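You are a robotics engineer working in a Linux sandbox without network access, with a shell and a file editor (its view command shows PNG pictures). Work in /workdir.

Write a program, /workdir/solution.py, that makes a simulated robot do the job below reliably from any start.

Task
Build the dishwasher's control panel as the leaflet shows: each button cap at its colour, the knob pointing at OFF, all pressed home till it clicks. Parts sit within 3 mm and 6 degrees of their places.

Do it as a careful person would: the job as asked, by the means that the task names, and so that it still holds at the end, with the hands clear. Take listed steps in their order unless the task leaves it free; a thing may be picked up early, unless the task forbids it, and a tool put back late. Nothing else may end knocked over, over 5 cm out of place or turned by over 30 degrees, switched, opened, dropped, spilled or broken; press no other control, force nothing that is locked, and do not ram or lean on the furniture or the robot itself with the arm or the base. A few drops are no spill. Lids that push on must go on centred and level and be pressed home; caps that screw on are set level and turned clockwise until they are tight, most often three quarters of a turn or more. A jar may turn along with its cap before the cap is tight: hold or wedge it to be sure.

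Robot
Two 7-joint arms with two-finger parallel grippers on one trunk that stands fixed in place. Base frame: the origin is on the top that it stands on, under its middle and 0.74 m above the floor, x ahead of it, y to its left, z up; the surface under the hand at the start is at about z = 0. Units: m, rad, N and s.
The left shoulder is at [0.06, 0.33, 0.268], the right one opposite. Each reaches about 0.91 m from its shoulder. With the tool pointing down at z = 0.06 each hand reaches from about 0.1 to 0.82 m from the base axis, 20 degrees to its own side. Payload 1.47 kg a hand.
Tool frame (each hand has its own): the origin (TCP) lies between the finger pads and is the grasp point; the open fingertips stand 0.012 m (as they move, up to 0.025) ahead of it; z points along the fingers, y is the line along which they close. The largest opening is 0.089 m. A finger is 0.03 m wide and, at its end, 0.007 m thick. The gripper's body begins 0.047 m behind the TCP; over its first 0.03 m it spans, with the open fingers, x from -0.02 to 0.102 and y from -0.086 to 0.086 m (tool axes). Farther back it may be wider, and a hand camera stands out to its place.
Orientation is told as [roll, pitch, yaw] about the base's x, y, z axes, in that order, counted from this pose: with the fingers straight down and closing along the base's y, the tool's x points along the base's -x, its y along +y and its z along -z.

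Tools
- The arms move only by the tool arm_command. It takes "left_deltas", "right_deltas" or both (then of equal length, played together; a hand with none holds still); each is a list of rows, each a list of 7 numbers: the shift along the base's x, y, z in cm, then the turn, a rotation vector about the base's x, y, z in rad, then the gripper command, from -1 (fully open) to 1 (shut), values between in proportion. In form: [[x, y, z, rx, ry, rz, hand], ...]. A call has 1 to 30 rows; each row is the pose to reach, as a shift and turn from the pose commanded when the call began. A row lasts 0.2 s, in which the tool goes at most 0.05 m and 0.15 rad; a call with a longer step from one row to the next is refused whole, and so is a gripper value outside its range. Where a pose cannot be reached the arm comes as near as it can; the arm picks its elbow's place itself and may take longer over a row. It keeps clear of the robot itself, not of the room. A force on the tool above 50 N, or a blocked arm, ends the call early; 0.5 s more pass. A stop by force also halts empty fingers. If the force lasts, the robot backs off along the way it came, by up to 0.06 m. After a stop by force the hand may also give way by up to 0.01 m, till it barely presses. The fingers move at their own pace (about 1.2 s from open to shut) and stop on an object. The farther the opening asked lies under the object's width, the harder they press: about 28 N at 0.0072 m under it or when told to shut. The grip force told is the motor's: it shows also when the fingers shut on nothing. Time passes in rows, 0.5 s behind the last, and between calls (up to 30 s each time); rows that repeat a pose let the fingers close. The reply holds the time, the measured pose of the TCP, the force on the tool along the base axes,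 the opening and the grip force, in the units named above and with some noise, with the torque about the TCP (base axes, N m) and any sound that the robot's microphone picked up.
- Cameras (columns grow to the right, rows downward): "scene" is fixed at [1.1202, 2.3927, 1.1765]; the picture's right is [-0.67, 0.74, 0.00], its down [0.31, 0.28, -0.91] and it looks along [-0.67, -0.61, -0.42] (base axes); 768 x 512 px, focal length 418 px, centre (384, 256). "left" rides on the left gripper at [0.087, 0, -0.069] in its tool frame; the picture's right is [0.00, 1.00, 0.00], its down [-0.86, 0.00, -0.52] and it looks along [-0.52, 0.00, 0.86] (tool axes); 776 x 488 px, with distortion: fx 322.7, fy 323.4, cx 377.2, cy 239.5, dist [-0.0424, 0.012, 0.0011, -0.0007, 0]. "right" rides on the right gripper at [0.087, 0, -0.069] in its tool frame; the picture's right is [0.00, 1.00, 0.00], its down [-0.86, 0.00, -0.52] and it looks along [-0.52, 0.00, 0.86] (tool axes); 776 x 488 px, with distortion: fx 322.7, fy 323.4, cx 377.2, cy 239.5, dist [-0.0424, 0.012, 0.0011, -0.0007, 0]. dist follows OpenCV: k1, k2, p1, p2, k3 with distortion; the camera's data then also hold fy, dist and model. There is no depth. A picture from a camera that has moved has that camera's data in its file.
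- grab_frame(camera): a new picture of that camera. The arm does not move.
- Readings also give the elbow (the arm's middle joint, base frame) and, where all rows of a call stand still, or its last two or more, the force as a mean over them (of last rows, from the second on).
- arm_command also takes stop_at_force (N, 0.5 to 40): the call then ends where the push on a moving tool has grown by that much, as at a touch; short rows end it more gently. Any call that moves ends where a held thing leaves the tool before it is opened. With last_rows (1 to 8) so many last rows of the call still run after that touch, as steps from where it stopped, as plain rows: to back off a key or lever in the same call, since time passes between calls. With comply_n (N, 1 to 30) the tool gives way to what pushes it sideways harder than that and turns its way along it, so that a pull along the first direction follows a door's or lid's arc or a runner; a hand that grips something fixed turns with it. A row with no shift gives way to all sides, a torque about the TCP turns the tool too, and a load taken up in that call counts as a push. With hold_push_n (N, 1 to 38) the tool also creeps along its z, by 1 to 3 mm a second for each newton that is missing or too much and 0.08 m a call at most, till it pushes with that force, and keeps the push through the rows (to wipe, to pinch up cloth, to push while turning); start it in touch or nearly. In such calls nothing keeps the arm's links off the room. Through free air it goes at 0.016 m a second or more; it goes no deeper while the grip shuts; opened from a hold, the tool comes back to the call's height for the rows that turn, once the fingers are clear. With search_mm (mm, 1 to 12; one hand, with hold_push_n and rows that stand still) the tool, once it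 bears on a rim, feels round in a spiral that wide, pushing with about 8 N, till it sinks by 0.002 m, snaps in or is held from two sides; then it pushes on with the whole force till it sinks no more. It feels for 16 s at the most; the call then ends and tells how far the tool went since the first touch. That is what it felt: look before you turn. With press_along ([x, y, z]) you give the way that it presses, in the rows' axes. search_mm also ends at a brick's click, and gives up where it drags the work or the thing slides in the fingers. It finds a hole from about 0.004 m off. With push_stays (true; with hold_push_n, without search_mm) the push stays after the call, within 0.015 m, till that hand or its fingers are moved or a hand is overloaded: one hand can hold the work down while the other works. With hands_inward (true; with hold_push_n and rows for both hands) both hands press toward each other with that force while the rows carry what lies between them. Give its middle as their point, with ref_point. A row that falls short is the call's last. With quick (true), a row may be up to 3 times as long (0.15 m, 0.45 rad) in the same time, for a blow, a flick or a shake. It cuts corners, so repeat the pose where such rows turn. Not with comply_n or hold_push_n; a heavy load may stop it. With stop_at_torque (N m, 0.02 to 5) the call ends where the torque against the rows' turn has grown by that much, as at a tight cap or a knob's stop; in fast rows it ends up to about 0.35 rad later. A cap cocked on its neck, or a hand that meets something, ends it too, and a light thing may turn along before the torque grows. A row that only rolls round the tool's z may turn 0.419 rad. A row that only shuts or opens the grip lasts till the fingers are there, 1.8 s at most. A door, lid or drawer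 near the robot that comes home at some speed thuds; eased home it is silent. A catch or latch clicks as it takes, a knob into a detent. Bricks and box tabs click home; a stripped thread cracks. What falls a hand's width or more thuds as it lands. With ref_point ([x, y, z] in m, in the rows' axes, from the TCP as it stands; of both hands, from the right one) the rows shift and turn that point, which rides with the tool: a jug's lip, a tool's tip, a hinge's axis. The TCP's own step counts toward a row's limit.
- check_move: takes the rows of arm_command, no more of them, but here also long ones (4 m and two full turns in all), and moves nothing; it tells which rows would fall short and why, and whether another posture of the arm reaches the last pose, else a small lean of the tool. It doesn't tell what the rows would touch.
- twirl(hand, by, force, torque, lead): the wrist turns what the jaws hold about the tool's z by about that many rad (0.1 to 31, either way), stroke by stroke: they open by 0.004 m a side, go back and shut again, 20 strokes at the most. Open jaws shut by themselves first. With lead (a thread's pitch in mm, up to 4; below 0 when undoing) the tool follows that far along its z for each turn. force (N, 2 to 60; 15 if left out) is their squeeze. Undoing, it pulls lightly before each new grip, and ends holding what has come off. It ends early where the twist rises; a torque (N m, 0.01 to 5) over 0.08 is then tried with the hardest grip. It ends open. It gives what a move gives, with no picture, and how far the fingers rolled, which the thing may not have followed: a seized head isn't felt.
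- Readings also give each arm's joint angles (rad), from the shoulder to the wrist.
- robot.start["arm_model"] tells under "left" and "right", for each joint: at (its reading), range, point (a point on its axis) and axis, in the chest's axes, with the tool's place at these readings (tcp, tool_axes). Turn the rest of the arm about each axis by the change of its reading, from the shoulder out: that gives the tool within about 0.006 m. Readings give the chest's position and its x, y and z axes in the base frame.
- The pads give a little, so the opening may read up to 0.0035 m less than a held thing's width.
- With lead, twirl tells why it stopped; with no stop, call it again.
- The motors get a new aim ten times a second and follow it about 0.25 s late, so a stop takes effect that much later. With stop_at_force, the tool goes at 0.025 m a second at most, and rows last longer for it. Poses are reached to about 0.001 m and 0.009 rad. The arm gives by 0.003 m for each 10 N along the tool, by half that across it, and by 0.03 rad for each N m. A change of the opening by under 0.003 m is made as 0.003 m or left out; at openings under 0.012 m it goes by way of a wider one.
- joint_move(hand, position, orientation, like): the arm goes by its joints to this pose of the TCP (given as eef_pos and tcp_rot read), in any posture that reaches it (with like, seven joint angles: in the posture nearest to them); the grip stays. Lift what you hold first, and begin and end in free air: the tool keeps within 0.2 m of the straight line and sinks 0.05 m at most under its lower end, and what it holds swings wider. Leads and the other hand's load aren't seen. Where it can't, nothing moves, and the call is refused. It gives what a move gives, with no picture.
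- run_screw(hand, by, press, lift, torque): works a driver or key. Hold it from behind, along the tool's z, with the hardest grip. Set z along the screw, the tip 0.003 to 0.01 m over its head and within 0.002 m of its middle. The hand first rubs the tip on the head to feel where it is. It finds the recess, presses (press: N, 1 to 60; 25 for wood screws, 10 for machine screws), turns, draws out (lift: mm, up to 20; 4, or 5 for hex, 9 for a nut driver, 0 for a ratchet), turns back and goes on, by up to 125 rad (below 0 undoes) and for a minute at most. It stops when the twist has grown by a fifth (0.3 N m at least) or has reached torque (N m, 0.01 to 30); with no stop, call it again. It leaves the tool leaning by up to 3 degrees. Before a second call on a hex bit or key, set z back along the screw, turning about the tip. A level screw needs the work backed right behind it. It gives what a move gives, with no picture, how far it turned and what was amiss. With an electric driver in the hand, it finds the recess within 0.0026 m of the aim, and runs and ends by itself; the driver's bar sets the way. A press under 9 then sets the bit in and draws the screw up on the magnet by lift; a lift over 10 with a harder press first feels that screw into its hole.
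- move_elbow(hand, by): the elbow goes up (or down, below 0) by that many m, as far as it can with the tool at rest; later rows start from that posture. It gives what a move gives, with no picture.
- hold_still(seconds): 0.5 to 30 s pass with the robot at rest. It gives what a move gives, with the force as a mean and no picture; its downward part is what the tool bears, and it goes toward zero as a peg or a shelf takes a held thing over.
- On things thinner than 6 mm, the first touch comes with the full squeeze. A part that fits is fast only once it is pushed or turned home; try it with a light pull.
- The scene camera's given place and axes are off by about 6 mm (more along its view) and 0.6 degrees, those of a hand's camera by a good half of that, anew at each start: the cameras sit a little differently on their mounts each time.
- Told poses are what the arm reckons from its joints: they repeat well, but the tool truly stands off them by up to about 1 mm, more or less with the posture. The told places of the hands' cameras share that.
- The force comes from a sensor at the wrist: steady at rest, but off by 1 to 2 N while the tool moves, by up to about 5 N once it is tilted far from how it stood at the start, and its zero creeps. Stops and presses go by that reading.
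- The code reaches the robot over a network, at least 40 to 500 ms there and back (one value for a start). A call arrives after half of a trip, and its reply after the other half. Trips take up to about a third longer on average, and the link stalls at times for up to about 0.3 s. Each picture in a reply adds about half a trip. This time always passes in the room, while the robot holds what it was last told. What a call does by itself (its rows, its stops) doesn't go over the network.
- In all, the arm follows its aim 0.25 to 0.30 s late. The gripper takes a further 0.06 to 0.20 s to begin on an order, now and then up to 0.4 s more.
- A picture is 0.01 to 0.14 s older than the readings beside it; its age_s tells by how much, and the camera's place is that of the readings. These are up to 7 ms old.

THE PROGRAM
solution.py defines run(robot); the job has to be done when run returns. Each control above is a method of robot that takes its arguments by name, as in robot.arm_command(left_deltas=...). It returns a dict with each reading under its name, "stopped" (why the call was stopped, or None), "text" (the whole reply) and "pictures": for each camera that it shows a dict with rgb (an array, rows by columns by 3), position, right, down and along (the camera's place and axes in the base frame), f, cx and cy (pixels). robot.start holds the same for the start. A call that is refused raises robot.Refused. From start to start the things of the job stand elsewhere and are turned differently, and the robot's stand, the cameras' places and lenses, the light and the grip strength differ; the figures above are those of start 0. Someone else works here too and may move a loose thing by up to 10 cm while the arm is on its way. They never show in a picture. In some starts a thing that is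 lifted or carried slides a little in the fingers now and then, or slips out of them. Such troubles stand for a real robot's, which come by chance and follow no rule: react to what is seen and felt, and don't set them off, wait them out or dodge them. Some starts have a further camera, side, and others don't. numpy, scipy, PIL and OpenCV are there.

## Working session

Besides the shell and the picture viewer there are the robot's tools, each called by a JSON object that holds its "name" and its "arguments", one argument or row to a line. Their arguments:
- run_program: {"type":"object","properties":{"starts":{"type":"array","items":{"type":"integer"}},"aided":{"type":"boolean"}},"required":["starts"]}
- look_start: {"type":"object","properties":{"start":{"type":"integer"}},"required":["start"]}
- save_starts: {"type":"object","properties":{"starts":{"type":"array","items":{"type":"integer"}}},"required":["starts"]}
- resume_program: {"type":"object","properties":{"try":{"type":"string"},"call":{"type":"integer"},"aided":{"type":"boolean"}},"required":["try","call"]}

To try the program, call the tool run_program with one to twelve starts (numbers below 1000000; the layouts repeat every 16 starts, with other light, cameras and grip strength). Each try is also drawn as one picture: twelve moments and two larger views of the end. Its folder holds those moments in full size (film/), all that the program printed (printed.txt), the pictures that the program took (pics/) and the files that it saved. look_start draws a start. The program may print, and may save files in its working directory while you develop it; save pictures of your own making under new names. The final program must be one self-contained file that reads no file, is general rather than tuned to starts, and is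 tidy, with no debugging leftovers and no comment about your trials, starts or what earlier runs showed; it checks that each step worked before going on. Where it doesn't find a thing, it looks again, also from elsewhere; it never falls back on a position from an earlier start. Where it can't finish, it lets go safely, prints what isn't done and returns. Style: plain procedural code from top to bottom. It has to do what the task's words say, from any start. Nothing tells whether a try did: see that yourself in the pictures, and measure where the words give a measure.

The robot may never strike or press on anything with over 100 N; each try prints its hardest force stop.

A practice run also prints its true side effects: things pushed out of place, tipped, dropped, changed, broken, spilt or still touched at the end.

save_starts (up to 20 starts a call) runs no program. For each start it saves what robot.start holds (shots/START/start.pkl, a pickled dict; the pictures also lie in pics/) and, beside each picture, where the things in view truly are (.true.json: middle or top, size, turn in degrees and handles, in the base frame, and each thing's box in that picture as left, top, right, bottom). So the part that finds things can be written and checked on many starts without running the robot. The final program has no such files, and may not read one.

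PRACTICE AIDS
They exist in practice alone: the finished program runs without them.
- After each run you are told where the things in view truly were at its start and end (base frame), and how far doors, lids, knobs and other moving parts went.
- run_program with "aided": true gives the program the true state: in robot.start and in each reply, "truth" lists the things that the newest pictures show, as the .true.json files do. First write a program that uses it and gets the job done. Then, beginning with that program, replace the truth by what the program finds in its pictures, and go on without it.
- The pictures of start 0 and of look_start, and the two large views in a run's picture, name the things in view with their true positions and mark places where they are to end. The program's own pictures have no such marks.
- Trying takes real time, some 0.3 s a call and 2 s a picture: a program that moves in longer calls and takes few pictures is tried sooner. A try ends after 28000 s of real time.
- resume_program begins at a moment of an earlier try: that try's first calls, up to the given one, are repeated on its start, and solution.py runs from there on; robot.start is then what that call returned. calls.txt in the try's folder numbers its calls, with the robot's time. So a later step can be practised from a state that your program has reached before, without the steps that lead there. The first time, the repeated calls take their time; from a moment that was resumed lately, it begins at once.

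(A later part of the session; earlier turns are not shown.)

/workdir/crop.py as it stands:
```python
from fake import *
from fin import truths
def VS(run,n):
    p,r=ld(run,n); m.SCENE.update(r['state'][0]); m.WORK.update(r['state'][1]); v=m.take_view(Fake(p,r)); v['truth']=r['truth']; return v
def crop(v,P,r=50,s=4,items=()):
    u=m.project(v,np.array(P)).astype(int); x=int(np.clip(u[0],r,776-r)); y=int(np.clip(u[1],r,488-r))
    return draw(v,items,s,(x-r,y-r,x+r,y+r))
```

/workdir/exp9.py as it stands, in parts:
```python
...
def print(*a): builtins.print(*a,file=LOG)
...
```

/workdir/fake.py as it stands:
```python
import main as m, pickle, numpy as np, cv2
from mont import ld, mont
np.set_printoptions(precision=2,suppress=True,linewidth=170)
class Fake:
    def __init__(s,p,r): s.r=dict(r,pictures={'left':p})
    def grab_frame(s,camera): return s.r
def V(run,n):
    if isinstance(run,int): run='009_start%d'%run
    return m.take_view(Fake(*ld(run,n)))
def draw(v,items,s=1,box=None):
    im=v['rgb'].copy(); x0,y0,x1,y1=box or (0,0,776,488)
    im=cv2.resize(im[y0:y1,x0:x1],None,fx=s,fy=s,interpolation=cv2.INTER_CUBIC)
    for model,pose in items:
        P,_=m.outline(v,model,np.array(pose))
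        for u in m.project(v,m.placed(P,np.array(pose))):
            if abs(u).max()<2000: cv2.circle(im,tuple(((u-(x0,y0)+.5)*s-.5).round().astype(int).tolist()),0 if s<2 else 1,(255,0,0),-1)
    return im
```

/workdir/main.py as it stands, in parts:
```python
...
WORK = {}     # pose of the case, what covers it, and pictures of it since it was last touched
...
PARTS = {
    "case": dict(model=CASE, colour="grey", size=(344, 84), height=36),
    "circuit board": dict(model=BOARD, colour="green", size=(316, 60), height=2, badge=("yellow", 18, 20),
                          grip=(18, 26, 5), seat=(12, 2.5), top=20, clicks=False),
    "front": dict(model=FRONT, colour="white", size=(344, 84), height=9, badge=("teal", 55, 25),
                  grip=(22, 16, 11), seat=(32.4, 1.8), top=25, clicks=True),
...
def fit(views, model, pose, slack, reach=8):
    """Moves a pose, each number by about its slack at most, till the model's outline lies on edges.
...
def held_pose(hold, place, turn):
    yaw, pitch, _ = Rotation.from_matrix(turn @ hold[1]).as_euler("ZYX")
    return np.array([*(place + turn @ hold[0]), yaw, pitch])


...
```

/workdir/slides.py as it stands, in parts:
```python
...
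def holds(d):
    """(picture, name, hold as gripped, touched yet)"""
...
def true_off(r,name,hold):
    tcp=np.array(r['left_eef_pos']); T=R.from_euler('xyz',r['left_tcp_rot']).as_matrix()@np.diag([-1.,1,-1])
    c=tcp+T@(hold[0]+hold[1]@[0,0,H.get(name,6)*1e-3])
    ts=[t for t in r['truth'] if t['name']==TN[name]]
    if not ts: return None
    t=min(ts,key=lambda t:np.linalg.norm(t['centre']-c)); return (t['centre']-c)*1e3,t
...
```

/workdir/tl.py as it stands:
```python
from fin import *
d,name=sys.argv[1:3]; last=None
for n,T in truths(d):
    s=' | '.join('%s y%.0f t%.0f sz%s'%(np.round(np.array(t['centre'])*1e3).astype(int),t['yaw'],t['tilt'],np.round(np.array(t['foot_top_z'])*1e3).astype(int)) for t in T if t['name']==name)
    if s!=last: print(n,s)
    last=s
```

```bash
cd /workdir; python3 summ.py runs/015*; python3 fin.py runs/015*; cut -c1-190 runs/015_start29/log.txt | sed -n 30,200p
```

```text
015_start25 #503 t714 The control panel is built.
     circuit board, 0: L75 hold change [0.1, 0.0, 4.1, 0.0, -1.3, -0.1]
     circuit board, 0: L82 7N #37 t64 arm 7 7 (548.4 185.4 62.1) F [0.1, -0.1,
     circuit board, 0: L89 7N #43 t72 arm 7 7 (548.3 185.9 62.1) F [0.3, 0.3, 
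     circuit board, 0: L98 7N #51 t80 arm 12 7 (549.4 186.3 73.0) F [0.3, 0.1,
     circuit board, 0: L102 hold change [0.0, 0.0, 1.8, 0.0, -2.2, -0.1]
     circuit board, 0: L108 7N #60 t91 arm 14 7 (544.4 186.0 62.3) F [0.7, 0.3,
     circuit board, 0: L112 hold change [-0.9, 0.0, 3.0, 0.0, -0.1, 0.0]
     circuit board, 0: L119 7N #70 t102 arm 10 7 (548.1 187.8 73.7) F [0.1, 0.2
     circuit board, 0: L130 7N #80 t112 arm 10 7 (548.6 183.1 73.6) F [-0.3, 0.
     circuit board, 0: L132 lower_into_place  = False
     circuit board, 0: L140 put_aside  = [P(528.4 305.9 9.0 y0.2 p0.0), True]
     relay, 119: L203 close_in  = None
     relay, 119: L219 find_small  = [relay, P(678.9 313.0 9.0 y4.6 p0.0)]
     front, 0: #368 t522 arm 3  (551.4 56.3 112.4) F [0.5, 0.7, -0.3] o0.0  stopped in row 3 (left hand): the held thing left the tool;
     front, 0: L600 put_aside  = [P(529.3 56.2 9.0 y0.2 p0.0), False]
     front, 0: L606 find_long  = P(530.2 59.5 9.0 y0.5 p0.0)
     knob, -132: L794 hold change [0.0, 0.0, 0.0, -6.0, 0.0, -0.2]
015_start29 #121 t170 zzer, stem, stem, stem, dial shaft, front, red cap, yellow cap, green cap, knob.
     circuit board, 0: L58 close_in  = None
     circuit board, 0: L65 find_long  = P(563.3 273.4 8.8 y-0.9 p0.0)
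     circuit board, 0: #39 t63 arm 4  (547.6 185.1 111.4) F [0.1, -0.2, 0.0] o0.0  stopped in row 4 (left hand): the held thing left the tool;
     circuit board, 0: L91 lower_into_place  = False
     circuit board, 0: L93 put_aside  = [P(530.6 185.6 8.8 y0.1 p0.0), False]
     circuit board, 0: L104 find_long  = P(517.9 187.5 8.8 y-4.2 p0.0)
     circuit board, 0: L110 close_in  = None
     circuit board, 0: L117 find_long  = P(546.3 186.2 8.8 y-4.3 p0.0)
     circuit board, 0: L123 close_in  = None
     circuit board, 0: L130 find_long  = P(537.3 186.9 8.8 y-4.3 p0.0)
     circuit board, 0: L136 close_in  = None
     circuit board, 0: L143 find_long  = P(539.6 186.4 8.8 y-4.4 p0.0)
     circuit board, 0: L149 close_in  = None
     circuit board, 0: L156 find_long  = P(538.9 186.3 8.8 y-4.3 p0.0)
     circuit board, 0: L162 close_in  = None
     circuit board, 0: L172 find_long  = P(517.9 187.7 8.8 y-4.2 p0.0)
     circuit board, 0: L178 close_in  = None
     circuit board, 0: L185 find_long  = P(546.6 186.0 8.8 y-4.3 p0.0)
     circuit board, 0: L191 close_in  = None
     circuit board, 0: L198 find_long  = P(537.8 186.6 8.8 y-4.3 p0.0)
     circuit board, 0: L204 close_in  = None
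     circuit board, 0: L235 find_long  = None
     circuit board, 0: L236 pick_up  = None
     circuit board, 0: L237 fit_part  = False
015_start47 #424 t541 The control panel is built.
     stem, -71: L353 7N #206 t270 arm 6 7 (452.1 184.7 66.6) F [0.3, 0.4
     knob, -132: L675 hold change [0.0, 0.0, 0.0, 2.5, 0.0, 0.2]
015_start48 #411 t601 The control panel is built.
     green cap, -98: L625 7N #373 t546 arm 4 7 (433.5 185.0 77.1) F [-1.7, 0.
start25 relay119:(-0,-2,0 y-1 t0) stem-71:(1,0,0 y-7 t0) shaft-132:(0,1,0 y-3 t0) cap-44:(-0,0,0 y-14 t0) 14
start29 board0:(1,-3,10 y-4 t22) 1
start47  14
start48 guide-14:(2,-1,0 y0 t0) stem-71:(1,-1,0 y-6 t0) stem-98:(1,0,0 y-24 t0) 14
  < spot [v2, buzzer] = [] 
  < spot [v3, buzzer] = [P(760.3 241.1 8.8 y0.0 p0.0)] 
  < spot [v1, stem] = [] 
  < spot [v2, stem] = [] 
  < spot [v3, stem] = [P(795.4 161.2 8.8 y0.0 p0.0), P(840.7 161.3 8.8 y0.0 p0.0), P(750.2 161.2 8.8 y0.0 p0.0)] 
  < spot [v1, dial shaft] = [P(304.5 160.1 8.8 y0.0 p0.0)] 
  < spot [v2, dial shaft] = [P(305.9 160.7 8.8 y0.0 p0.0)] 
  < spot [v3, dial shaft] = [] 
  < spot [v1, knob] = [P(279.7 235.3 8.8 y-0.0 p0.0)] 
  < spot [v2, knob] = [P(279.9 235.8 8.8 y-0.4 p0.0)] 
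  < spot [v3, knob] = [] 
  < spot [v1, red cap] = [P(261.9 310.5 8.8 y0.0 p0.0)] 
  < spot [v2, red cap] = [P(262.9 310.6 8.8 y0.0 p0.0)] 
  < spot [v3, red cap] = [] 
  < spot [v1, yellow cap] = [P(209.4 310.5 8.8 y0.0 p0.0)] 
  < spot [v2, yellow cap] = [P(210.9 310.5 8.8 y0.0 p0.0)] 
  < spot [v3, yellow cap] = [] 
  < spot [v1, green cap] = [P(314.3 310.5 8.8 y0.0 p0.0)] 
  < spot [v2, green cap] = [P(315.1 310.6 8.8 y0.0 p0.0)] 
  < spot [v3, green cap] = [] 
< survey  = [[circuit board, 0], [relay, 119.400], [relay, 86.500], [light guide, -14], [buzzer, 54.200], [stem, -44], [stem, -71], [stem, -98], [dial shaft, -132], [front, 0], [red cap, -44
> fit_part [, circuit board, 0]
  > pick_up [, circuit board, circuit board, P(529.9 306.2 8.8 y0.1 p0.0)]
    > close_in [, circuit board, P(529.9 306.2 8.8 y0.1 p0.0), 0]
      #18 t39 arm 11  (548.2 306.3 111.3) F [0.5, -0.3, -0.2] o42.0  
      #19 t40 arm 2  (547.7 305.5 73.6) F [0.1, 0.0, 0.1] o42.0  
        #20 PIC v8 False
      < measure [v8, circuit board, P(529.9 306.2 8.8 y0.1 p0.0)] = [P(526.3 305.7 8.8 y1.3 p0.0), 0.000] 
    < close_in  = None 
    #21 t41 arm 2  (548.0 306.0 111.6) F [0.2, 0.0, -0.2] o42.0  
    > find_long [, circuit board, P(529.9 306.2 8.8 y0.1 p0.0)]
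      #22 t43 arm 1  (548.0 306.0 111.3) F [0.0, -0.3, 0.0] o88.9  
      #23 t45 arm 4  (506.4 306.2 254.2) F [0.2, -0.4, 0.1] o88.9  
        #24 PIC v9 False
      < spot [v9, circuit board, None, 0.000] = [P(563.3 273.4 8.8 y-0.9 p0.0)] 
    < find_long  = P(563.3 273.4 8.8 y-0.9 p0.0) 
    > close_in [, circuit board, P(563.3 273.4 8.8 y-0.9 p0.0), 0]
      #25 t48 arm 5  (581.4 272.7 110.9) F [-0.2, 0.0, 0.1] o41.6  
      #26 t49 arm 2  (581.6 273.4 73.9) F [0.1, -0.2, -0.1] o41.6  
        #27 PIC v10 False
      < measure [v10, circuit board, P(563.3 273.4 8.8 y-0.9 p0.0)] = [P(563.1 273.3 8.8 y-0.9 p0.0), 0.669] 
    < close_in  = [P(563.1 273.3 8.8 y-0.9 p0.0), [-0.017, 0.000, 0.000, 0.026]] 
    > grip [, circuit board, P(563.1 273.3 8.8 y-0.9 p0.0), [-0.017, 0.000, 0.000, 0.026]]
      #28 t50 arm 1  (581.5 273.3 74.1) F [-0.1, 0.0, 0.0] o41.6  
      #29 t51 arm 1  (580.4 273.1 73.7) F [0.0, -0.1, -0.4] o41.6  
      #30 t52 arm 1  (581.5 273.4 74.0) F [0.2, 0.2, 0.0] o41.6  
      #31 t52 arm 1  (581.5 273.3 73.9) F [-0.2, -0.2, -0.2] o41.6  
      #32 t53 arm 1  (580.6 272.2 73.9) F [-0.2, 0.1, 0.1] o41.6  
      #33 t56 arm 8 5 (580.6 272.4 38.0) F [-0.1, -0.2, -0.1] o41.6  
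      #34 t57 arm 1  (580.7 272.5 38.1) F [0.1, -0.1, 0.3] o25.9  
      #35 t59 arm 5  (580.7 272.8 58.5) F [0.1, -0.3, -0.9] o25.9  
      #36 t60 arm 3  (580.6 272.6 111.7) F [-0.1, -0.4, -1.2] o25.9  
    < grip  = [(-17.7 -0.0 29.3), R[  0.   0. 180.]] 
  < pick_up  = [[(-17.7 -0.0 29.3), R[  0.   0. 180.]], P(563.1 273.3 8.8 y-0.9 p0.0)] 
  > lower_into_place [, circuit board, 0, [(-17.7 -0.0 29.3), R[  0.   0. 180.]]]
    #37 t61 arm 2  (547.3 304.9 111.4) F [0.0, -0.3, -1.3] o25.9  
      #38 PIC v11 False
    < track_work [v11] = True P(530.6 185.6 8.8 y0.1 p0.0)
    < check_hold [v11, circuit board, [(-17.7 -0.0 29.3), R[  0.   0. 180.]]] = [(-17.7 0.0 29.3), R[  -0.   -0. -180.]] 
    #39 t63 arm 4  (547.6 185.1 111.4) F [0.1, -0.2, 0.0] o0.0  stopped in row 4 (left hand): the held thing left the tool; 
    #40 t64 arm 3  (549.1 185.1 79.0) F [-2.9, 0.3, 9.0] o0.0  
  < lower_into_place  = False 
  > put_aside [, circuit board, circuit board, [(-17.7 -0.0 29.3), R[  0.   0. 180.]], P(563.1 273.3 8.8 y-0.9 p0.0)]
  < put_aside  = [P(530.6 185.6 8.8 y0.1 p0.0), False] 
  > pick_up [, circuit board, None, P(530.6 185.6 8.8 y0.1 p0.0)]
    #41 t66 arm 2  (548.5 186.0 112.2) F [-0.3, 0.0, -0.3] o0.0  
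    > find_long [, circuit board, P(530.6 185.6 8.8 y0.1 p0.0)]
      #42 t68 arm 1  (548.5 185.9 111.9) F [0.1, -0.2, -0.1] o88.9  
      #43 t69 arm 4  (506.8 186.1 254.7) F [0.5, -0.6, 0.1] o88.9  
        #44 PIC v12 False
      < spot [v12, circuit board, None, 0.000] = [] 
      #45 t71 arm 2  (451.4 200.4 259.5) F [0.0, -0.7, 0.5] o88.9  
        #46 PIC v13 False
      < spot [v13, circuit board, None, 0.000] = [P(517.9 187.5 8.8 y-4.2 p0.0)] 
    < find_long  = P(517.9 187.5 8.8 y-4.2 p0.0) 
    > close_in [, circuit board, P(517.9 187.5 8.8 y-4.2 p0.0), 0]
      #47 t74 arm 5  (536.0 185.6 111.3) F [-0.1, -0.5, 0.0] o42.3  
      #48 t75 arm 2  (535.9 186.5 73.7) F [-0.3, -0.3, -0.2] o42.0  
        #49 PIC v14 False
      < measure [v14, circuit board, P(517.9 187.5 8.8 y-4.2 p0.0)] = [P(519.0 186.3 8.8 y-3.6 p0.0), 0.239] 
    < close_in  = None 
    #50 t77 arm 2  (535.3 186.4 111.5) F [0.1, -0.2, -0.5] o42.0  
    > find_long [, circuit board, P(517.9 187.5 8.8 y-4.2 p0.0)]
      #51 t78 arm 1  (535.7 186.4 112.1) F [-0.1, -0.2, -0.2] o88.6  
      #52 t80 arm 4  (494.9 188.0 255.8) F [0.1, -0.8, 0.2] o88.6  
        #53 PIC v15 False
      < spot [v15, circuit board, None, 0.000] = [P(546.3 186.2 8.8 y-4.3 p0.0)] 
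    < find_long  = P(546.3 186.2 8.8 y-4.3 p0.0) 
    > close_in [, circuit board, P(546.3 186.2 8.8 y-4.3 p0.0), 0]
      #54 t82 arm 5  (565.3 184.7 112.1) F [0.5, -0.4, 0.4] o42.0  
      #55 t84 arm 2  (564.7 185.0 73.5) F [-0.2, -0.3, 0.1] o42.0  
        #56 PIC v16 False
      < measure [v16, circuit board, P(546.3 186.2 8.8 y-4.3 p0.0)] = [P(547.3 184.3 8.8 y-3.7 p0.0), 0.000] 
    < close_in  = None 
    #57 t85 arm 2  (564.1 184.7 111.6) F [-0.2, -0.2, -0.3] o42.0  
    > find_long [, circuit board, P(546.3 186.2 8.8 y-4.3 p0.0)]
      #58 t87 arm 1  (564.4 184.7 111.7) F [-0.3, -0.3, 0.0] o88.6  
      #59 t88 arm 4  (520.4 186.8 251.4) F [0.0, -0.6, 0.4] o88.6  
        #60 PIC v17 False
      < spot [v17, circuit board, None, 0.000] = [P(537.3 186.9 8.8 y-4.3 p0.0)] 
    < find_long  = P(537.3 186.9 8.8 y-4.3 p0.0) 
    > close_in [, circuit board, P(537.3 186.9 8.8 y-4.3 p0.0), 0]
      #61 t91 arm 4  (555.2 185.1 111.1) F [-0.1, -0.2, 0.0] o42.0  
      #62 t92 arm 2  (555.4 185.6 73.8) F [-0.3, -0.3, 0.1] o42.0  
        #63 PIC v18 False
      < measure [v18, circuit board, P(537.3 186.9 8.8 y-4.3 p0.0)] = [P(534.8 185.2 8.8 y-3.7 p0.0), 0.195] 
    < close_in  = None 
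    #64 t94 arm 2  (555.0 185.6 112.1) F [0.1, -0.3, -0.2] o42.0  
    > find_long [, circuit board, P(537.3 186.9 8.8 y-4.3 p0.0)]
      #65 t95 arm 1  (555.3 185.6 112.3) F [-0.1, -0.4, 0.0] o88.9  
      #66 t97 arm 4  (512.4 187.0 252.9) F [0.3, -0.4, 0.4] o88.9  
        #67 PIC v19 False
      < spot [v19, circuit board, None, 0.000] = [P(539.6 186.4 8.8 y-4.4 p0.0)] 
    < find_long  = P(539.6 186.4 8.8 y-4.4 p0.0) 
    > close_in [, circuit board, P(539.6 186.4 8.8 y-4.4 p0.0), 0]
      #68 t99 arm 4  (558.2 184.5 112.0) F [0.0, -0.5, 0.1] o41.6  
      #69 t100 arm 2  (557.4 185.1 73.4) F [0.3, 0.2, 0.5] o41.6  
        #70 PIC v20 False
      < measure [v20, circuit board, P(539.6 186.4 8.8 y-4.4 p0.0)] = [P(539.9 184.6 8.8 y-3.8 p0.0), 0.242] 
    < close_in  = None 
    #71 t102 arm 2  (557.8 185.0 112.4) F [0.1, -0.5, 0.4] o41.6  
    > find_long [, circuit board, P(539.6 186.4 8.8 y-4.4 p0.0)]
      #72 t103 arm 1  (557.9 185.0 112.1) F [-0.1, -0.5, 0.2] o88.9  
      #73 t105 arm 4  (514.4 186.5 251.9) F [0.2, -0.6, 0.4] o88.9  
        #74 PIC v21 False
      < spot [v21, circuit board, None, 0.000] = [P(538.9 186.3 8.8 y-4.3 p0.0)] 
    < find_long  = P(538.9 186.3 8.8 y-4.3 p0.0) 
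    > close_in [, circuit board, P(538.9 186.3 8.8 y-4.3 p0.0), 0]
      #75 t108 arm 4  (556.5 184.8 110.8) F [-0.1, -0.4, 0.1] o42.0  
      #76 t109 arm 2  (556.9 185.5 73.7) F [-0.1, -0.2, 0.5] o42.0  
        #77 PIC v22 False
      < measure [v22, circuit board, P(538.9 186.3 8.8 y-4.3 p0.0)] = [P(539.7 184.9 8.8 y-3.8 p0.0), 0.225] 
    < close_in  = None 
    #78 t110 arm 2  (556.7 185.0 111.9) F [0.0, -0.3, 0.2] o42.0  
    > find_long [, circuit board, P(538.9 186.3 8.8 y-4.3 p0.0)]
      #79 t112 arm 1  (556.9 185.1 111.8) F [-0.1, -0.1, 0.4] o88.9  
      #80 t114 arm 4  (514.4 187.0 252.8) F [0.0, -0.6, 0.5] o88.9  
        #81 PIC v23 False
      < spot [v23, circuit board, None, 0.000] = [] 
      #82 t116 arm 2  (451.9 200.7 260.4) F [0.4, -0.9, 0.4] o88.9  
        #83 PIC v24 False
      < spot [v24, circuit board, None, 0.000] = [P(517.9 187.7 8.8 y-4.2 p0.0)] 
    < find_long  = P(517.9 187.7 8.8 y-4.2 p0.0) 
    > close_in [, circuit board, P(517.9 187.7 8.8 y-4.2 p0.0), 0]
      #84 t119 arm 5  (536.6 186.1 111.6) F [0.2, -0.1, 0.0] o42.3  
      #85 t120 arm 2  (535.9 186.9 73.6) F [-0.3, -0.6, 0.3] o42.3  
        #86 PIC v25 False
      < measure [v25, circuit board, P(517.9 187.7 8.8 y-4.2 p0.0)] = [P(519.5 186.3 8.8 y-3.6 p0.0), 0.216] 
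    < close_in  = None 
    #87 t122 arm 2  (535.8 186.7 111.7) F [-0.2, -0.1, 0.2] o42.3  
    > find_long [, circuit board, P(517.9 187.7 8.8 y-4.2 p0.0)]
      #88 t124 arm 1  (535.9 186.5 111.6) F [0.1, 0.0, -0.1] o88.9  
      #89 t125 arm 4  (494.7 187.9 256.9) F [0.2, -0.5, 1.3] o88.9  
        #90 PIC v26 False
      < spot [v26, circuit board, None, 0.000] = [P(546.6 186.0 8.8 y-4.3 p0.0)] 
    < find_long  = P(546.6 186.0 8.8 y-4.3 p0.0) 
    > close_in [, circuit board, P(546.6 186.0 8.8 y-4.3 p0.0), 0]
      #91 t128 arm 5  (564.6 185.0 111.2) F [0.3, -0.1, -0.1] o42.0  
      #92 t129 arm 2  (564.6 184.3 74.0) F [-0.2, -0.5, -0.1] o42.0  
        #93 PIC v27 False
      < measure [v27, circuit board, P(546.6 186.0 8.8 y-4.3 p0.0)] = [P(547.1 183.9 8.8 y-3.7 p0.0), 0.000] 
    < close_in  = None 
    #94 t130 arm 2  (564.7 184.8 111.5) F [0.0, -0.4, 0.3] o42.0  
    > find_long [, circuit board, P(546.6 186.0 8.8 y-4.3 p0.0)]
      #95 t132 arm 1  (564.8 185.0 112.2) F [0.2, -0.2, 0.4] o88.9  
      #96 t133 arm 4  (521.3 185.9 251.4) F [0.0, -0.2, 1.1] o88.9  
        #97 PIC v28 False
      < spot [v28, circuit board, None, 0.000] = [P(537.8 186.6 8.8 y-4.3 p0.0)] 
    < find_long  = P(537.8 186.6 8.8 y-4.3 p0.0) 
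    > close_in [, circuit board, P(537.8 186.6 8.8 y-4.3 p0.0), 0]
      #98 t136 arm 4  (556.3 184.9 111.7) F [0.1, -0.2, 0.1] o42.0  
```

```bash
cd /workdir && cat slides.py; cut -c1-200 runs/015_start25/log.txt | sed -n 66,135p; python3 tl.py runs/015_start25 "circuit board" | head -20
```

```text
import sys,re,pickle,numpy as np
from scipy.spatial.transform import Rotation as R
TN={'circuit board':'circuit board','front':'panel front','relay':'relay','light guide':'light guide','buzzer':'buzzer','stem':'button stem','dial shaft':'dial shaft','knob':'programme knob','red cap':'red button cap','yellow cap':'yellow button cap','green cap':'green button cap'}
H={'circuit board':10,'front':13,'relay':9,'light guide':14,'buzzer':8,'stem':16.5,'dial shaft':18,'knob':9}
def holds(d):
    """(picture, name, hold as gripped, touched yet)"""
    out=[]; cur=None
    for l in open(d+'/log.txt'):
        t=l.strip()
        g=re.match(r'> lower_into_place \[, ([a-z ]+), [-\d.]+, \[\(([-\d. ]+)\), R\[([-\d. ]+)\]',t)
        if g: cur=(g[1],np.array(g[2].split(),float)*1e-3,R.from_euler('ZYX',np.array(g[3].split(),float),degrees=True).as_matrix()); touched=False
        if t.startswith('< lower_into'): cur=None
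        if cur and 'stopped' in t: touched=True
        g=re.match(r'#\d+ PIC (v\d+)',t)
        if g and cur: out.append((g[1],cur[0],cur[1:],touched))
    return out
def true_off(r,name,hold):
    tcp=np.array(r['left_eef_pos']); T=R.from_euler('xyz',r['left_tcp_rot']).as_matrix()@np.diag([-1.,1,-1])
    c=tcp+T@(hold[0]+hold[1]@[0,0,H.get(name,6)*1e-3])
    ts=[t for t in r['truth'] if t['name']==TN[name]]
    if not ts: return None
    t=min(ts,key=lambda t:np.linalg.norm(t['centre']-c)); return (t['centre']-c)*1e3,t
if __name__=='__main__':
  E=[]
  for d in sys.argv[1:]:
    for v,name,hold,touched in holds(d):
        if touched: continue
        r=pickle.load(open(f'{d}/{v}.pkl','rb'))[1]; o=true_off(r,name,hold)
        if o is None: continue
        e,t=o; E.append(e)
        if abs(e[0])>1.9 or abs(e[2])>1.7 or 1.5<t['tilt']<60: print(d[-7:],v,name,np.round(e,1),'tilt',t['tilt'],'yaw',t['yaw'],'open',r['left_opening'])
  print(np.median(E,0),np.std(E,0),len(E))
      #27 t51 arm 1  (547.5 305.4 38.8) F [0.5, 0.1, 1.3] o26.0  
      #28 t52 arm 4  (547.4 305.1 58.6) F [0.3, 0.0, -1.3] o26.0  
      #29 t54 arm 3  (547.0 304.9 112.3) F [0.0, 0.5, -1.3] o26.0  
    < grip  = [(-18.2 -0.0 29.8), R[  0.   0. 180.]] 
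  < pick_up  = [[(-18.2 -0.0 29.8), R[  0.   0. 180.]], P(529.3 305.6 9.0 y0.2 p0.0)] 
  > lower_into_place [, circuit board, 0, [(-18.2 -0.0 29.8), R[  0.   0. 180.]]]
    #30 t55 arm 1  (548.1 305.6 111.6) F [0.1, 0.3, -1.1] o26.0  
      #31 PIC v9 False
    < track_work [v9] = True P(530.5 185.9 9.0 y0.1 p0.0)
    < check_hold [v9, circuit board, [(-18.2 -0.0 29.8), R[  0.   0. 180.]]] = [(-18.1 0.0 33.9), R[  0.   -1.3 179.9]] 
    #32 t57 arm 4  (548.0 185.9 112.2) F [-0.2, 0.5, -1.1] o26.0  
    #33 t58 arm 3  (548.1 185.9 78.8) F [0.0, 0.2, -0.9] o26.0  
      #34 PIC v10 False
    < check_hold [v10, circuit board, [(-18.1 0.0 33.9), R[  0.   -1.3 179.9]]] = [(-18.1 0.0 33.9), R[  0.   -1.3 179.8]] 
    #35 t60 arm 1  (547.8 185.8 79.2) F [-0.1, 0.2, -0.9] o26.0  
    #36 t62 arm 15 3 (548.2 185.6 62.7) F [0.2, -0.1, -1.2] o26.0  stopped in row 11 (left hand): the force on the tool changed
    #37 t64 arm 7 7 (548.4 185.4 62.1) F [0.1, -0.1, -0.7] o26.0  stopped in row 3 (left hand): the force on the tool changed 
    #38 t65 arm 3  (547.7 185.8 79.3) F [0.2, 0.2, -1.1] o26.0  
    #39 t66 arm 1  (547.6 185.8 79.0) F [0.2, 0.2, -1.1] o26.0  
      #40 PIC v11 False
    < check_hold [v11, circuit board, [(-18.1 0.0 33.9), R[  0.   -1.3 179.8]]] = [(-18.1 0.0 33.9), R[  0.   -1.3 179.8]] 
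    #41 t67 arm 1  (547.6 185.8 79.0) F [0.2, 0.2, -1.1] o26.0  
    #42 t70 arm 15 3 (547.9 186.1 62.1) F [0.6, 0.3, 0.1] o26.0  stopped in row 11 (left hand): the force on the tool changed
    #43 t72 arm 7 7 (548.3 185.9 62.1) F [0.3, 0.3, -0.3] o26.0  stopped in row 4 (left hand): the force on the tool changed 
    #44 t73 arm 3  (547.4 185.3 79.4) F [0.2, 0.1, -1.2] o26.0  
    #45 t74 arm 1  (549.2 185.7 79.1) F [0.1, 0.4, -1.4] o26.0  
      #46 PIC v12 False
    < check_hold [v12, circuit board, [(-18.1 0.0 33.9), R[  0.   -1.3 179.8]]] = [(-18.1 0.0 33.9), R[  0.   -1.3 179.8]] 
    #47 t75 arm 1  (548.9 185.7 78.9) F [0.1, 0.3, -1.2] o26.0  
    #48 t76 arm 1  (550.4 185.7 79.7) F [0.1, 0.4, -1.1] o26.0  
    #49 t77 arm 1  (550.2 185.8 79.4) F [0.1, 0.4, -1.1] o26.0  
    #50 t79 arm 15 3 (549.0 185.5 73.2) F [-1.0, 0.2, -0.5] o26.0  stopped in row 5 (left hand): the force on the tool changed 
    #51 t80 arm 12 7 (549.4 186.3 73.0) F [0.3, 0.1, -1.1] o26.0  stopped in row 3 (left hand): the force on the tool changed 
    #52 t81 arm 1  (549.7 186.0 79.3) F [0.3, 0.3, -1.3] o26.0  
    #53 t82 arm 1  (545.9 185.5 78.8) F [0.0, 0.3, -1.2] o26.0  
      #54 PIC v13 False
    < check_hold [v13, circuit board, [(-18.1 0.0 33.9), R[  0.   -1.3 179.8]]] = [(-18.1 0.0 35.7), R[  0.   -3.5 179.7]] 
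    #55 t83 arm 1  (544.5 185.3 81.5) F [0.3, 0.0, -1.4] o26.0  
    #56 t84 arm 1  (544.0 185.0 81.7) F [0.3, 0.2, -1.1] o26.0  
    #57 t85 arm 1  (544.9 186.0 82.2) F [0.5, 0.2, -1.2] o26.0  
    #58 t86 arm 1  (544.7 185.9 81.8) F [0.3, 0.2, -1.2] o26.0  
    #59 t88 arm 15 3 (545.6 186.2 78.9) F [1.7, 0.8, 0.0] o26.0  stopped in row 4 (left hand): the force on the tool changed 
    #60 t91 arm 14 7 (544.4 186.0 62.3) F [0.7, 0.3, 0.4] o26.0  stopped in row 12 (left hand): the force on the tool changed
    #61 t92 arm 3  (544.4 185.8 81.9) F [0.3, 0.3, -1.3] o26.0  
    #62 t93 arm 1  (545.9 187.8 81.9) F [0.0, 0.0, -1.3] o26.0  
      #63 PIC v14 False
    < check_hold [v14, circuit board, [(-18.1 0.0 35.7), R[  0.   -3.5 179.7]]] = [(-19.0 0.0 38.7), R[  0.   -3.6 179.7]] 
    #64 t94 arm 1  (547.2 186.9 84.3) F [-0.2, 0.4, -1.1] o26.0  
    #65 t95 arm 1  (546.7 188.6 85.7) F [0.1, 0.1, -1.1] o26.0  
    #66 t96 arm 1  (547.3 188.3 85.1) F [0.1, 0.2, -1.0] o26.0  
    #67 t97 arm 1  (546.8 187.3 84.4) F [0.4, 0.2, -1.0] o26.0  
    #68 t98 arm 1  (546.9 187.4 84.5) F [0.3, 0.2, -0.9] o26.0  
    #69 t100 arm 15 3 (548.3 187.5 73.7) F [0.4, 0.1, -0.1] o26.0  stopped in row 8 (left hand): the force on the tool changed 
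    #70 t102 arm 10 7 (548.1 187.8 73.7) F [0.1, 0.2, 0.1] o26.0  stopped in row 4 (left hand): the force on the tool changed 
    #71 t103 arm 2  (547.6 187.9 84.4) F [0.1, 0.0, -1.7] o26.0  
    #72 t104 arm 1  (546.4 183.1 85.2) F [0.2, 0.1, -1.2] o26.0  
      #73 PIC v15 False
    < check_hold [v15, circuit board, [(-19.0 0.0 38.7), R[  0.   -3.6 179.7]]] = [(-19.0 0.0 38.7), R[  0.   -3.6 179.7]] 
    #74 t105 arm 1  (546.5 183.4 85.2) F [0.2, 0.1, -1.3] o26.0  
    #75 t106 arm 1  (546.5 183.4 84.7) F [0.2, 0.0, -1.3] o26.0  
    #76 t107 arm 1  (546.9 184.4 84.3) F [0.0, 0.0, -1.2] o26.0  
    #77 t108 arm 1  (546.8 184.2 84.7) F [0.1, 0.0, -1.2] o26.0  
    #78 t109 arm 1  (547.7 183.5 85.3) F [0.0, 0.1, -1.3] o26.0  
    #79 t111 arm 15 3 (547.7 183.4 73.7) F [0.0, 0.4, -0.3] o26.0  stopped in row 8 (left hand): the force on the tool changed 
    #80 t112 arm 10 7 (548.6 183.1 73.6) F [-0.3, 0.5, 0.5] o26.0  stopped in row 4 (left hand): the force on the tool changed 
    #81 t114 arm 2  (546.8 183.4 84.5) F [0.0, 0.1, -1.1] o26.0  
  < lower_into_place  = False 
  > put_aside [, circuit board, circuit board, [(-18.2 -0.0 29.8), R[  0.   0. 180.]], P(529.3 305.6 9.0 y0.2 p0.0)]
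    #82 t115 arm 2  (547.2 183.5 112.7) F [0.1, 0.2, -1.4] o26.0  
    #83 t116 arm 4  (546.2 305.6 112.4) F [-0.1, -0.5, -1.2] o26.0  
v1 [530 305  19] y-180 t0 sz[ 9 29]
v9 [531 306  81] y-180 t0 sz[70 91]
v10 [531 186  48] y-180 t2 sz[33 62]
v11 [531 186  48] y-180 t0 sz[38 58]
v12 [532 186  48] y-180 t0 sz[38 58]
v13 [529 186  48] y-180 t0 sz[38 58]
v14 [530 188  51] y-180 t1 sz[40 62]
v15 [531 183  54] y-180 t1 sz[44 65]
v16 [529 306  19] y-180 t0 sz[ 9 29]
v19 [529 306  92] y180 t0 sz[ 82 102]
v20 [528 185  55] y180 t0 sz[44 66]
v21 [530 185  31] y180 t0 sz[21 41]
v28 [529 186  31] y180 t0 sz[21 41]
v34 [530 186  31] y-180 t0 sz[21 41]
v37 [529 187  31] y-180 t0 sz[21 41]
v43 [529 186  31] y-180 t0 sz[21 41]
v56 [529 187  31] y-180 t0 sz[21 41]
v59 [530 187  31] y-180 t0 sz[21 41]
v65 [530 188  31] y180 t0 sz[21 41]
```

```bash
cd /workdir && cat > ta.py <<'EOF'
from crop import *
from PIL import Image
ims=[VS('015_start29',n)['rgb'] for n in ('v12','v14')]
Image.fromarray(np.hstack(ims)).save('pics/m.png')
EOF
python3 ta.py; python3 tl.py runs/015_start29 "circuit board" | head
```

```text
v1 [530 305  19] y180 t0 sz[ 9 29]
v8 [563 273  19] y179 t0 sz[ 9 29]
v11 [530 304  92] y180 t0 sz[ 81 103]
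v12 [531 182  41] y176 t22 sz[19 64]
```

View /workdir/pics/m.png

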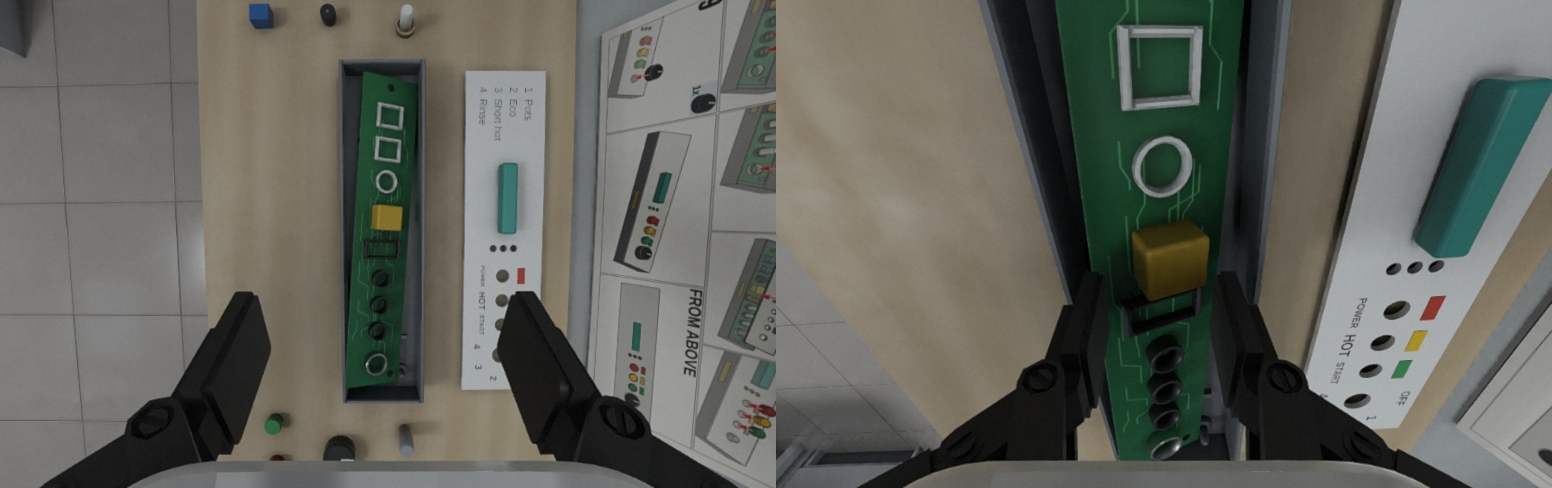

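```bash
cd /workdir; python3 slides.py runs/010* runs/011* runs/012* runs/015* 2>&1 | tail -60; python3 summ.py runs/010* runs/011* runs/012* 2>/dev/null | grep -E "start|hold change|left the" | cut -c1-130
```

```text
start20 v39 dial shaft [-2.   0.6 -1.1] tilt 0 yaw -180.0 open 0.016
start20 v44 front [-0.5 -0.1 -1.7] tilt 0 yaw -180.0 open 0.016
start29 v10 circuit board [ 0.4 -0.2 -1.7] tilt 1 yaw -180.0 open 0.0259
start29 v14 relay [-1.4 -1.5 -4.8] tilt 87 yaw 178.0 open 0.0199
start29 v15 relay [-0.5 -0.4 -5.4] tilt 87 yaw 178.0 open 0.0199
start31 v10 circuit board [ 0.8  0.7 -2. ] tilt 0 yaw 180.0 open 0.0259
start31 v13 relay [-0.1  0.6 -1.8] tilt 0 yaw 180.0 open 0.02
start31 v15 relay [ 0.4  0.6 -2.2] tilt 0 yaw 180.0 open 0.02
start31 v24 buzzer [ 0.8  0.5 -2. ] tilt 0 yaw -180.0 open 0.0159
start31 v30 stem [ 0.2  0.6 -2.7] tilt 1 yaw 180.0 open 0.0119
start31 v35 dial shaft [-0.   0.7 -1.9] tilt 0 yaw -180.0 open 0.0159
start31 v36 dial shaft [-0.3  1.  -1.8] tilt 0 yaw -179.0 open 0.0159
start31 v40 front [ 1.   0.8 -2.4] tilt 0 yaw 180.0 open 0.0159
start31 v43 red cap [ 0.5  0.5 -1.9] tilt 0 yaw 179.0 open 0.0197
start31 v44 red cap [-0.1  0.9 -2.5] tilt 0 yaw 180.0 open 0.0197
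start31 v46 yellow cap [-0.1  1.1 -2. ] tilt 0 yaw 180.0 open 0.0197
start31 v47 yellow cap [-1.2  1.2 -2.4] tilt 0 yaw 180.0 open 0.0197
start31 v49 green cap [-0.5  0.6 -2.1] tilt 0 yaw 180.0 open 0.0197
start31 v52 knob [-1.4  0.3 -2. ] tilt 0 yaw 180.0 open 0.0359
start31 v53 knob [-1.2  0.8 -2.1] tilt 0 yaw -171.0 open 0.0356
start39 v55 knob [-0.7  0.6 -1.7] tilt 0 yaw 179.0 open 0.0359
start39 v56 knob [-0.8  0.2 -1.9] tilt 0 yaw 178.0 open 0.0359
start42 v39 front [ 0.5  1.  -1.7] tilt 0 yaw 180.0 open 0.016
start47 v22 relay [-0.6  0.3 -1.7] tilt 100 yaw 2.0 open 0.02
start47 v23 relay [-1.4  0.2 -2. ] tilt 100 yaw 2.0 open 0.02
start47 v27 relay [-2.   0.5 -1.1] tilt 101 yaw -1.0 open 0.02
start47 v35 relay [-1.7  0.2 -2.1] tilt 99 yaw 0.0 open 0.02
start47 v39 relay [-1.9  0.2 -1. ] tilt 99 yaw 0.0 open 0.02
start48 v16 relay [ 0.4  0.5 -2.9] tilt 0 yaw -180.0 open 0.02
start25 v9 circuit board [  1.1   0.4 -10.8] tilt 0 yaw -180.0 open 0.026
start25 v10 circuit board [  0.6   0.1 -10.6] tilt 2 yaw -180.0 open 0.026
start48 v41 red cap [ 0.7 -0.2  1.8] tilt 0 yaw 180.0 open 0.0196
[-0.1297209   0.09856294 -0.07336161] [0.6595531  0.43734891 0.99386747] 781
010_start16 #424 t645 The control panel is built.
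010_start19 #409 t690 The control panel is built.
011_start18 #429 t543 The control panel is built.
     knob, -132: L672 hold change [0.0, 0.0, 0.0, 1.9, 0.0, 0.2]
     knob, -132: L675 hold change [0.0, 0.0, 0.0, -2.8, 0.0, -0.1]
011_start20 #412 t598 The control panel is built.
011_start21 #454 t723 The control panel is built.
     knob, -132: L723 hold change [0.0, 0.0, 0.0, -1.9, 0.0, -0.1]
011_start22 #420 t593 The control panel is built.
011_start23 #419 t632 The control panel is built.
011_start24 #414 t531 The control panel is built.
011_start25 #615 t865 The control panel is built.
     relay, 119: #58 t98 arm 3  (801.7 311.4 116.5) F [0.0, 0.1, 0.5] o0.0  stopped in row 3 (left hand): the held thing left the 
     relay, 119: #208 t303 arm 3  (578.3 306.2 112.2) F [0.4, 0.0, -0.4] o0.0  stopped in row 3 (left hand): the held thing left t
     knob, -132: L965 hold change [0.0, 0.0, 0.0, 2.1, 0.0, 0.0]
011_start26 #419 t592 The control panel is built.
011_start27 #432 t577 The control panel is built.
011_start29 #510 t674 The control panel is built.
     relay, 119: #57 t91 arm 3  (802.5 311.3 113.6) F [0.1, -0.4, 0.0] o0.0  stopped in row 3 (left hand): the held thing left the
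011_start31 #421 t541 The control panel is built.
     knob, -132: L676 hold change [0.0, 0.0, 0.0, -8.5, 0.0, -0.2]
012_start35 #419 t539 The control panel is built.
     knob, -132: L667 hold change [0.0, 0.0, 0.0, 2.1, 0.0, 0.2]
012_start36 #441 t547 The control panel is built.
012_start37 #424 t600 The control panel is built.
     knob, -132: L667 hold change [0.0, 0.0, 0.0, -3.0, 0.0, 0.0]
012_start38 #395 t597 The control panel is built.
     knob, -132: L646 hold change [0.0, 0.0, 0.0, 2.8, 0.0, 0.3]
     knob, -132: L649 hold change [0.0, 0.0, 0.0, -2.0, 0.0, 0.0]
012_start39 #432 t561 The control panel is built.
012_start40 #404 t594 The control panel is built.
012_start41 #424 t577 The control panel is built.
012_start42 #423 t700 The control panel is built.
012_start43 #402 t654 The control panel is built.
     knob, -132: L654 hold change [0.0, 0.0, 0.0, 2.6, 0.0, 0.4]
012_start45 #423 t589 The control panel is built.
012_start47 #266 t377 zzer, stem, stem, stem, dial shaft, front, red cap, yellow cap, green cap, knob.
     relay, 119: #77 t105 arm 3  (757.2 311.1 115.0) F [0.0, 0.5, -0.1] o0.0  stopped in row 3 (left hand): the held thing left th
012_start48 #493 t729 The control panel is built.
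     circuit board, 0: #25 t50 arm 3  (547.3 305.1 112.2) F [0.5, 0.4, 0.0] o0.0  stopped in row 3 (left hand): the held thing lef
     circuit board, 0: L102 hold change [0.5, 0.0, -1.7, 0.0, -1.6, 0.1]
```

```bash
cd /workdir
cat > t24.py <<'EOF'
from crop import *
from slides import holds,true_off
import sys,glob
from multiprocessing import Pool
def one(a):
    d,vn,name,hold,touched=a
    v=VS(d,vn); r=pickle.load(open(f'runs/{d}/{vn}.pkl','rb'))[1]
    if r['left_opening']<.005: return None
    o=true_off(r,name,hold)
    if o is None or o[1]['tilt']>30: return None
    pose=m.held_pose(hold,v['tcp'],v['tool']); L=name in m.LONG
    F=[m.fit([v],m.PARTS[name]['model'],pose-(0,0,s,0,0),(.002*L,0,.002,0,.03*L),12) for s in (0,.004,.008,.012)]
    p,sh=max(F,key=lambda f:f[1])
    return d[-7:],vn,name,o[0][2],(p[2]-pose[2])*1e3,(p[0]-pose[0])*1e3,np.degrees(p[4]),sh,F[0][1],(F[0][0][2]-pose[2])*1e3
if __name__=='__main__':
    A=[(d.split('/')[-1],)+h for d in sorted(glob.glob('runs/01[25]*')) for h in holds(d)]
    R=[r for r in Pool(4).map(one,A) if r]
    pickle.dump(R,open('t24.pkl','wb'))
    for name in dict.fromkeys(r[2] for r in R):
        rr=[r for r in R if r[2]==name]; e=np.array([r[4] for r in rr]); 
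        print(name,len(rr),'dz pct',np.percentile(e,[0,5,50,95,100]),'share',np.percentile([r[7] for r in rr],[0,50]))
    for r in R:
        if r[3]<-2.8 or (r[2] in m.LONG+('relay','knob') and abs(r[4])>1.5): print(r[:3],np.array(r[3:]))
EOF
nproc; time python3 t24.py
```

```text
2
circuit board 39 dz pct [-10.6  -10.05   0.75   1.14   1.67] share [0.28 0.48]
relay 63 dz pct [-2.46 -1.83  0.18  0.73  0.98] share [0.47 0.7 ]
light guide 28 dz pct [-0.48 -0.42  0.31  0.79  0.82] share [0.44 0.66]
buzzer 28 dz pct [-0.52 -0.42  0.18  0.93  1.16] share [0.33 0.47]
stem 84 dz pct [-19.46 -14.03   0.31   2.59   4.26] share [0.24 0.41]
dial shaft 28 dz pct [-0.13 -0.11  0.22  0.65  0.67] share [0.4  0.65]
front 28 dz pct [-0.75 -0.6   0.08  0.83  0.85] share [0.35 0.55]
red cap 28 dz pct [0.03 0.07 0.58 0.81 0.95] share [0.41 0.76]
yellow cap 29 dz pct [-0.01  0.03  0.43  0.68  0.71] share [0.33 0.72]
green cap 28 dz pct [0.45 0.46 0.68 1.08 1.12] share [0.33 0.74]
knob 28 dz pct [-0.25 -0.16  0.17  0.68  0.76] share [0.34 0.63]
('start48', 'v13', 'circuit board') [0.54 1.67 0.48 1.49 0.5  0.5  1.67]
('start48', 'v16', 'relay') [-2.92 -1.84  0.   -0.24  0.68  0.65 -1.84]
('start48', 'v17', 'relay') [-2.12 -1.8   0.   -0.24  0.59  0.59 -1.8 ]
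('start48', 'v18', 'relay') [-2.42 -1.83  0.   -0.25  0.74  0.74 -1.83]
('start48', 'v19', 'relay') [-2.7  -1.8   0.   -0.09  0.69  0.69 -1.8 ]
('start48', 'v20', 'relay') [-3.1  -2.34  0.   -0.09  0.83  0.77 -2.37]
('start48', 'v21', 'relay') [-3.3  -2.46  0.   -0.11  0.77  0.77 -2.46]
('start25', 'v9', 'circuit board') [-10.84 -10.59   0.28  -0.15   0.43   0.31  -4.11]
('start25', 'v10', 'circuit board') [-10.59 -10.6    0.54  -1.53   0.42   0.32  -4.21]
('start25', 'v11', 'circuit board') [-10.89  -9.97   0.13  -0.02   0.38   0.27  -4.23]
('start25', 'v12', 'circuit board') [-10.99  -9.83   0.08   0.04   0.39   0.32  -3.89]
('start25', 'v13', 'circuit board') [-10.69  -9.99   0.12  -0.     0.42   0.3   -4.14]
('start25', 'v14', 'circuit board') [-10.06  -8.86  -0.3    0.01   0.5    0.31  -4.46]
('start25', 'v15', 'circuit board') [-10.26  -8.94  -0.32  -0.04   0.49   0.32  -4.41]
('start25', 'v19', 'circuit board') [ 0.29 -5.05  0.05 -3.85  0.31  0.28  0.8 ]
real	0m20.401s
user	0m39.288s
sys	0m0.852s
```

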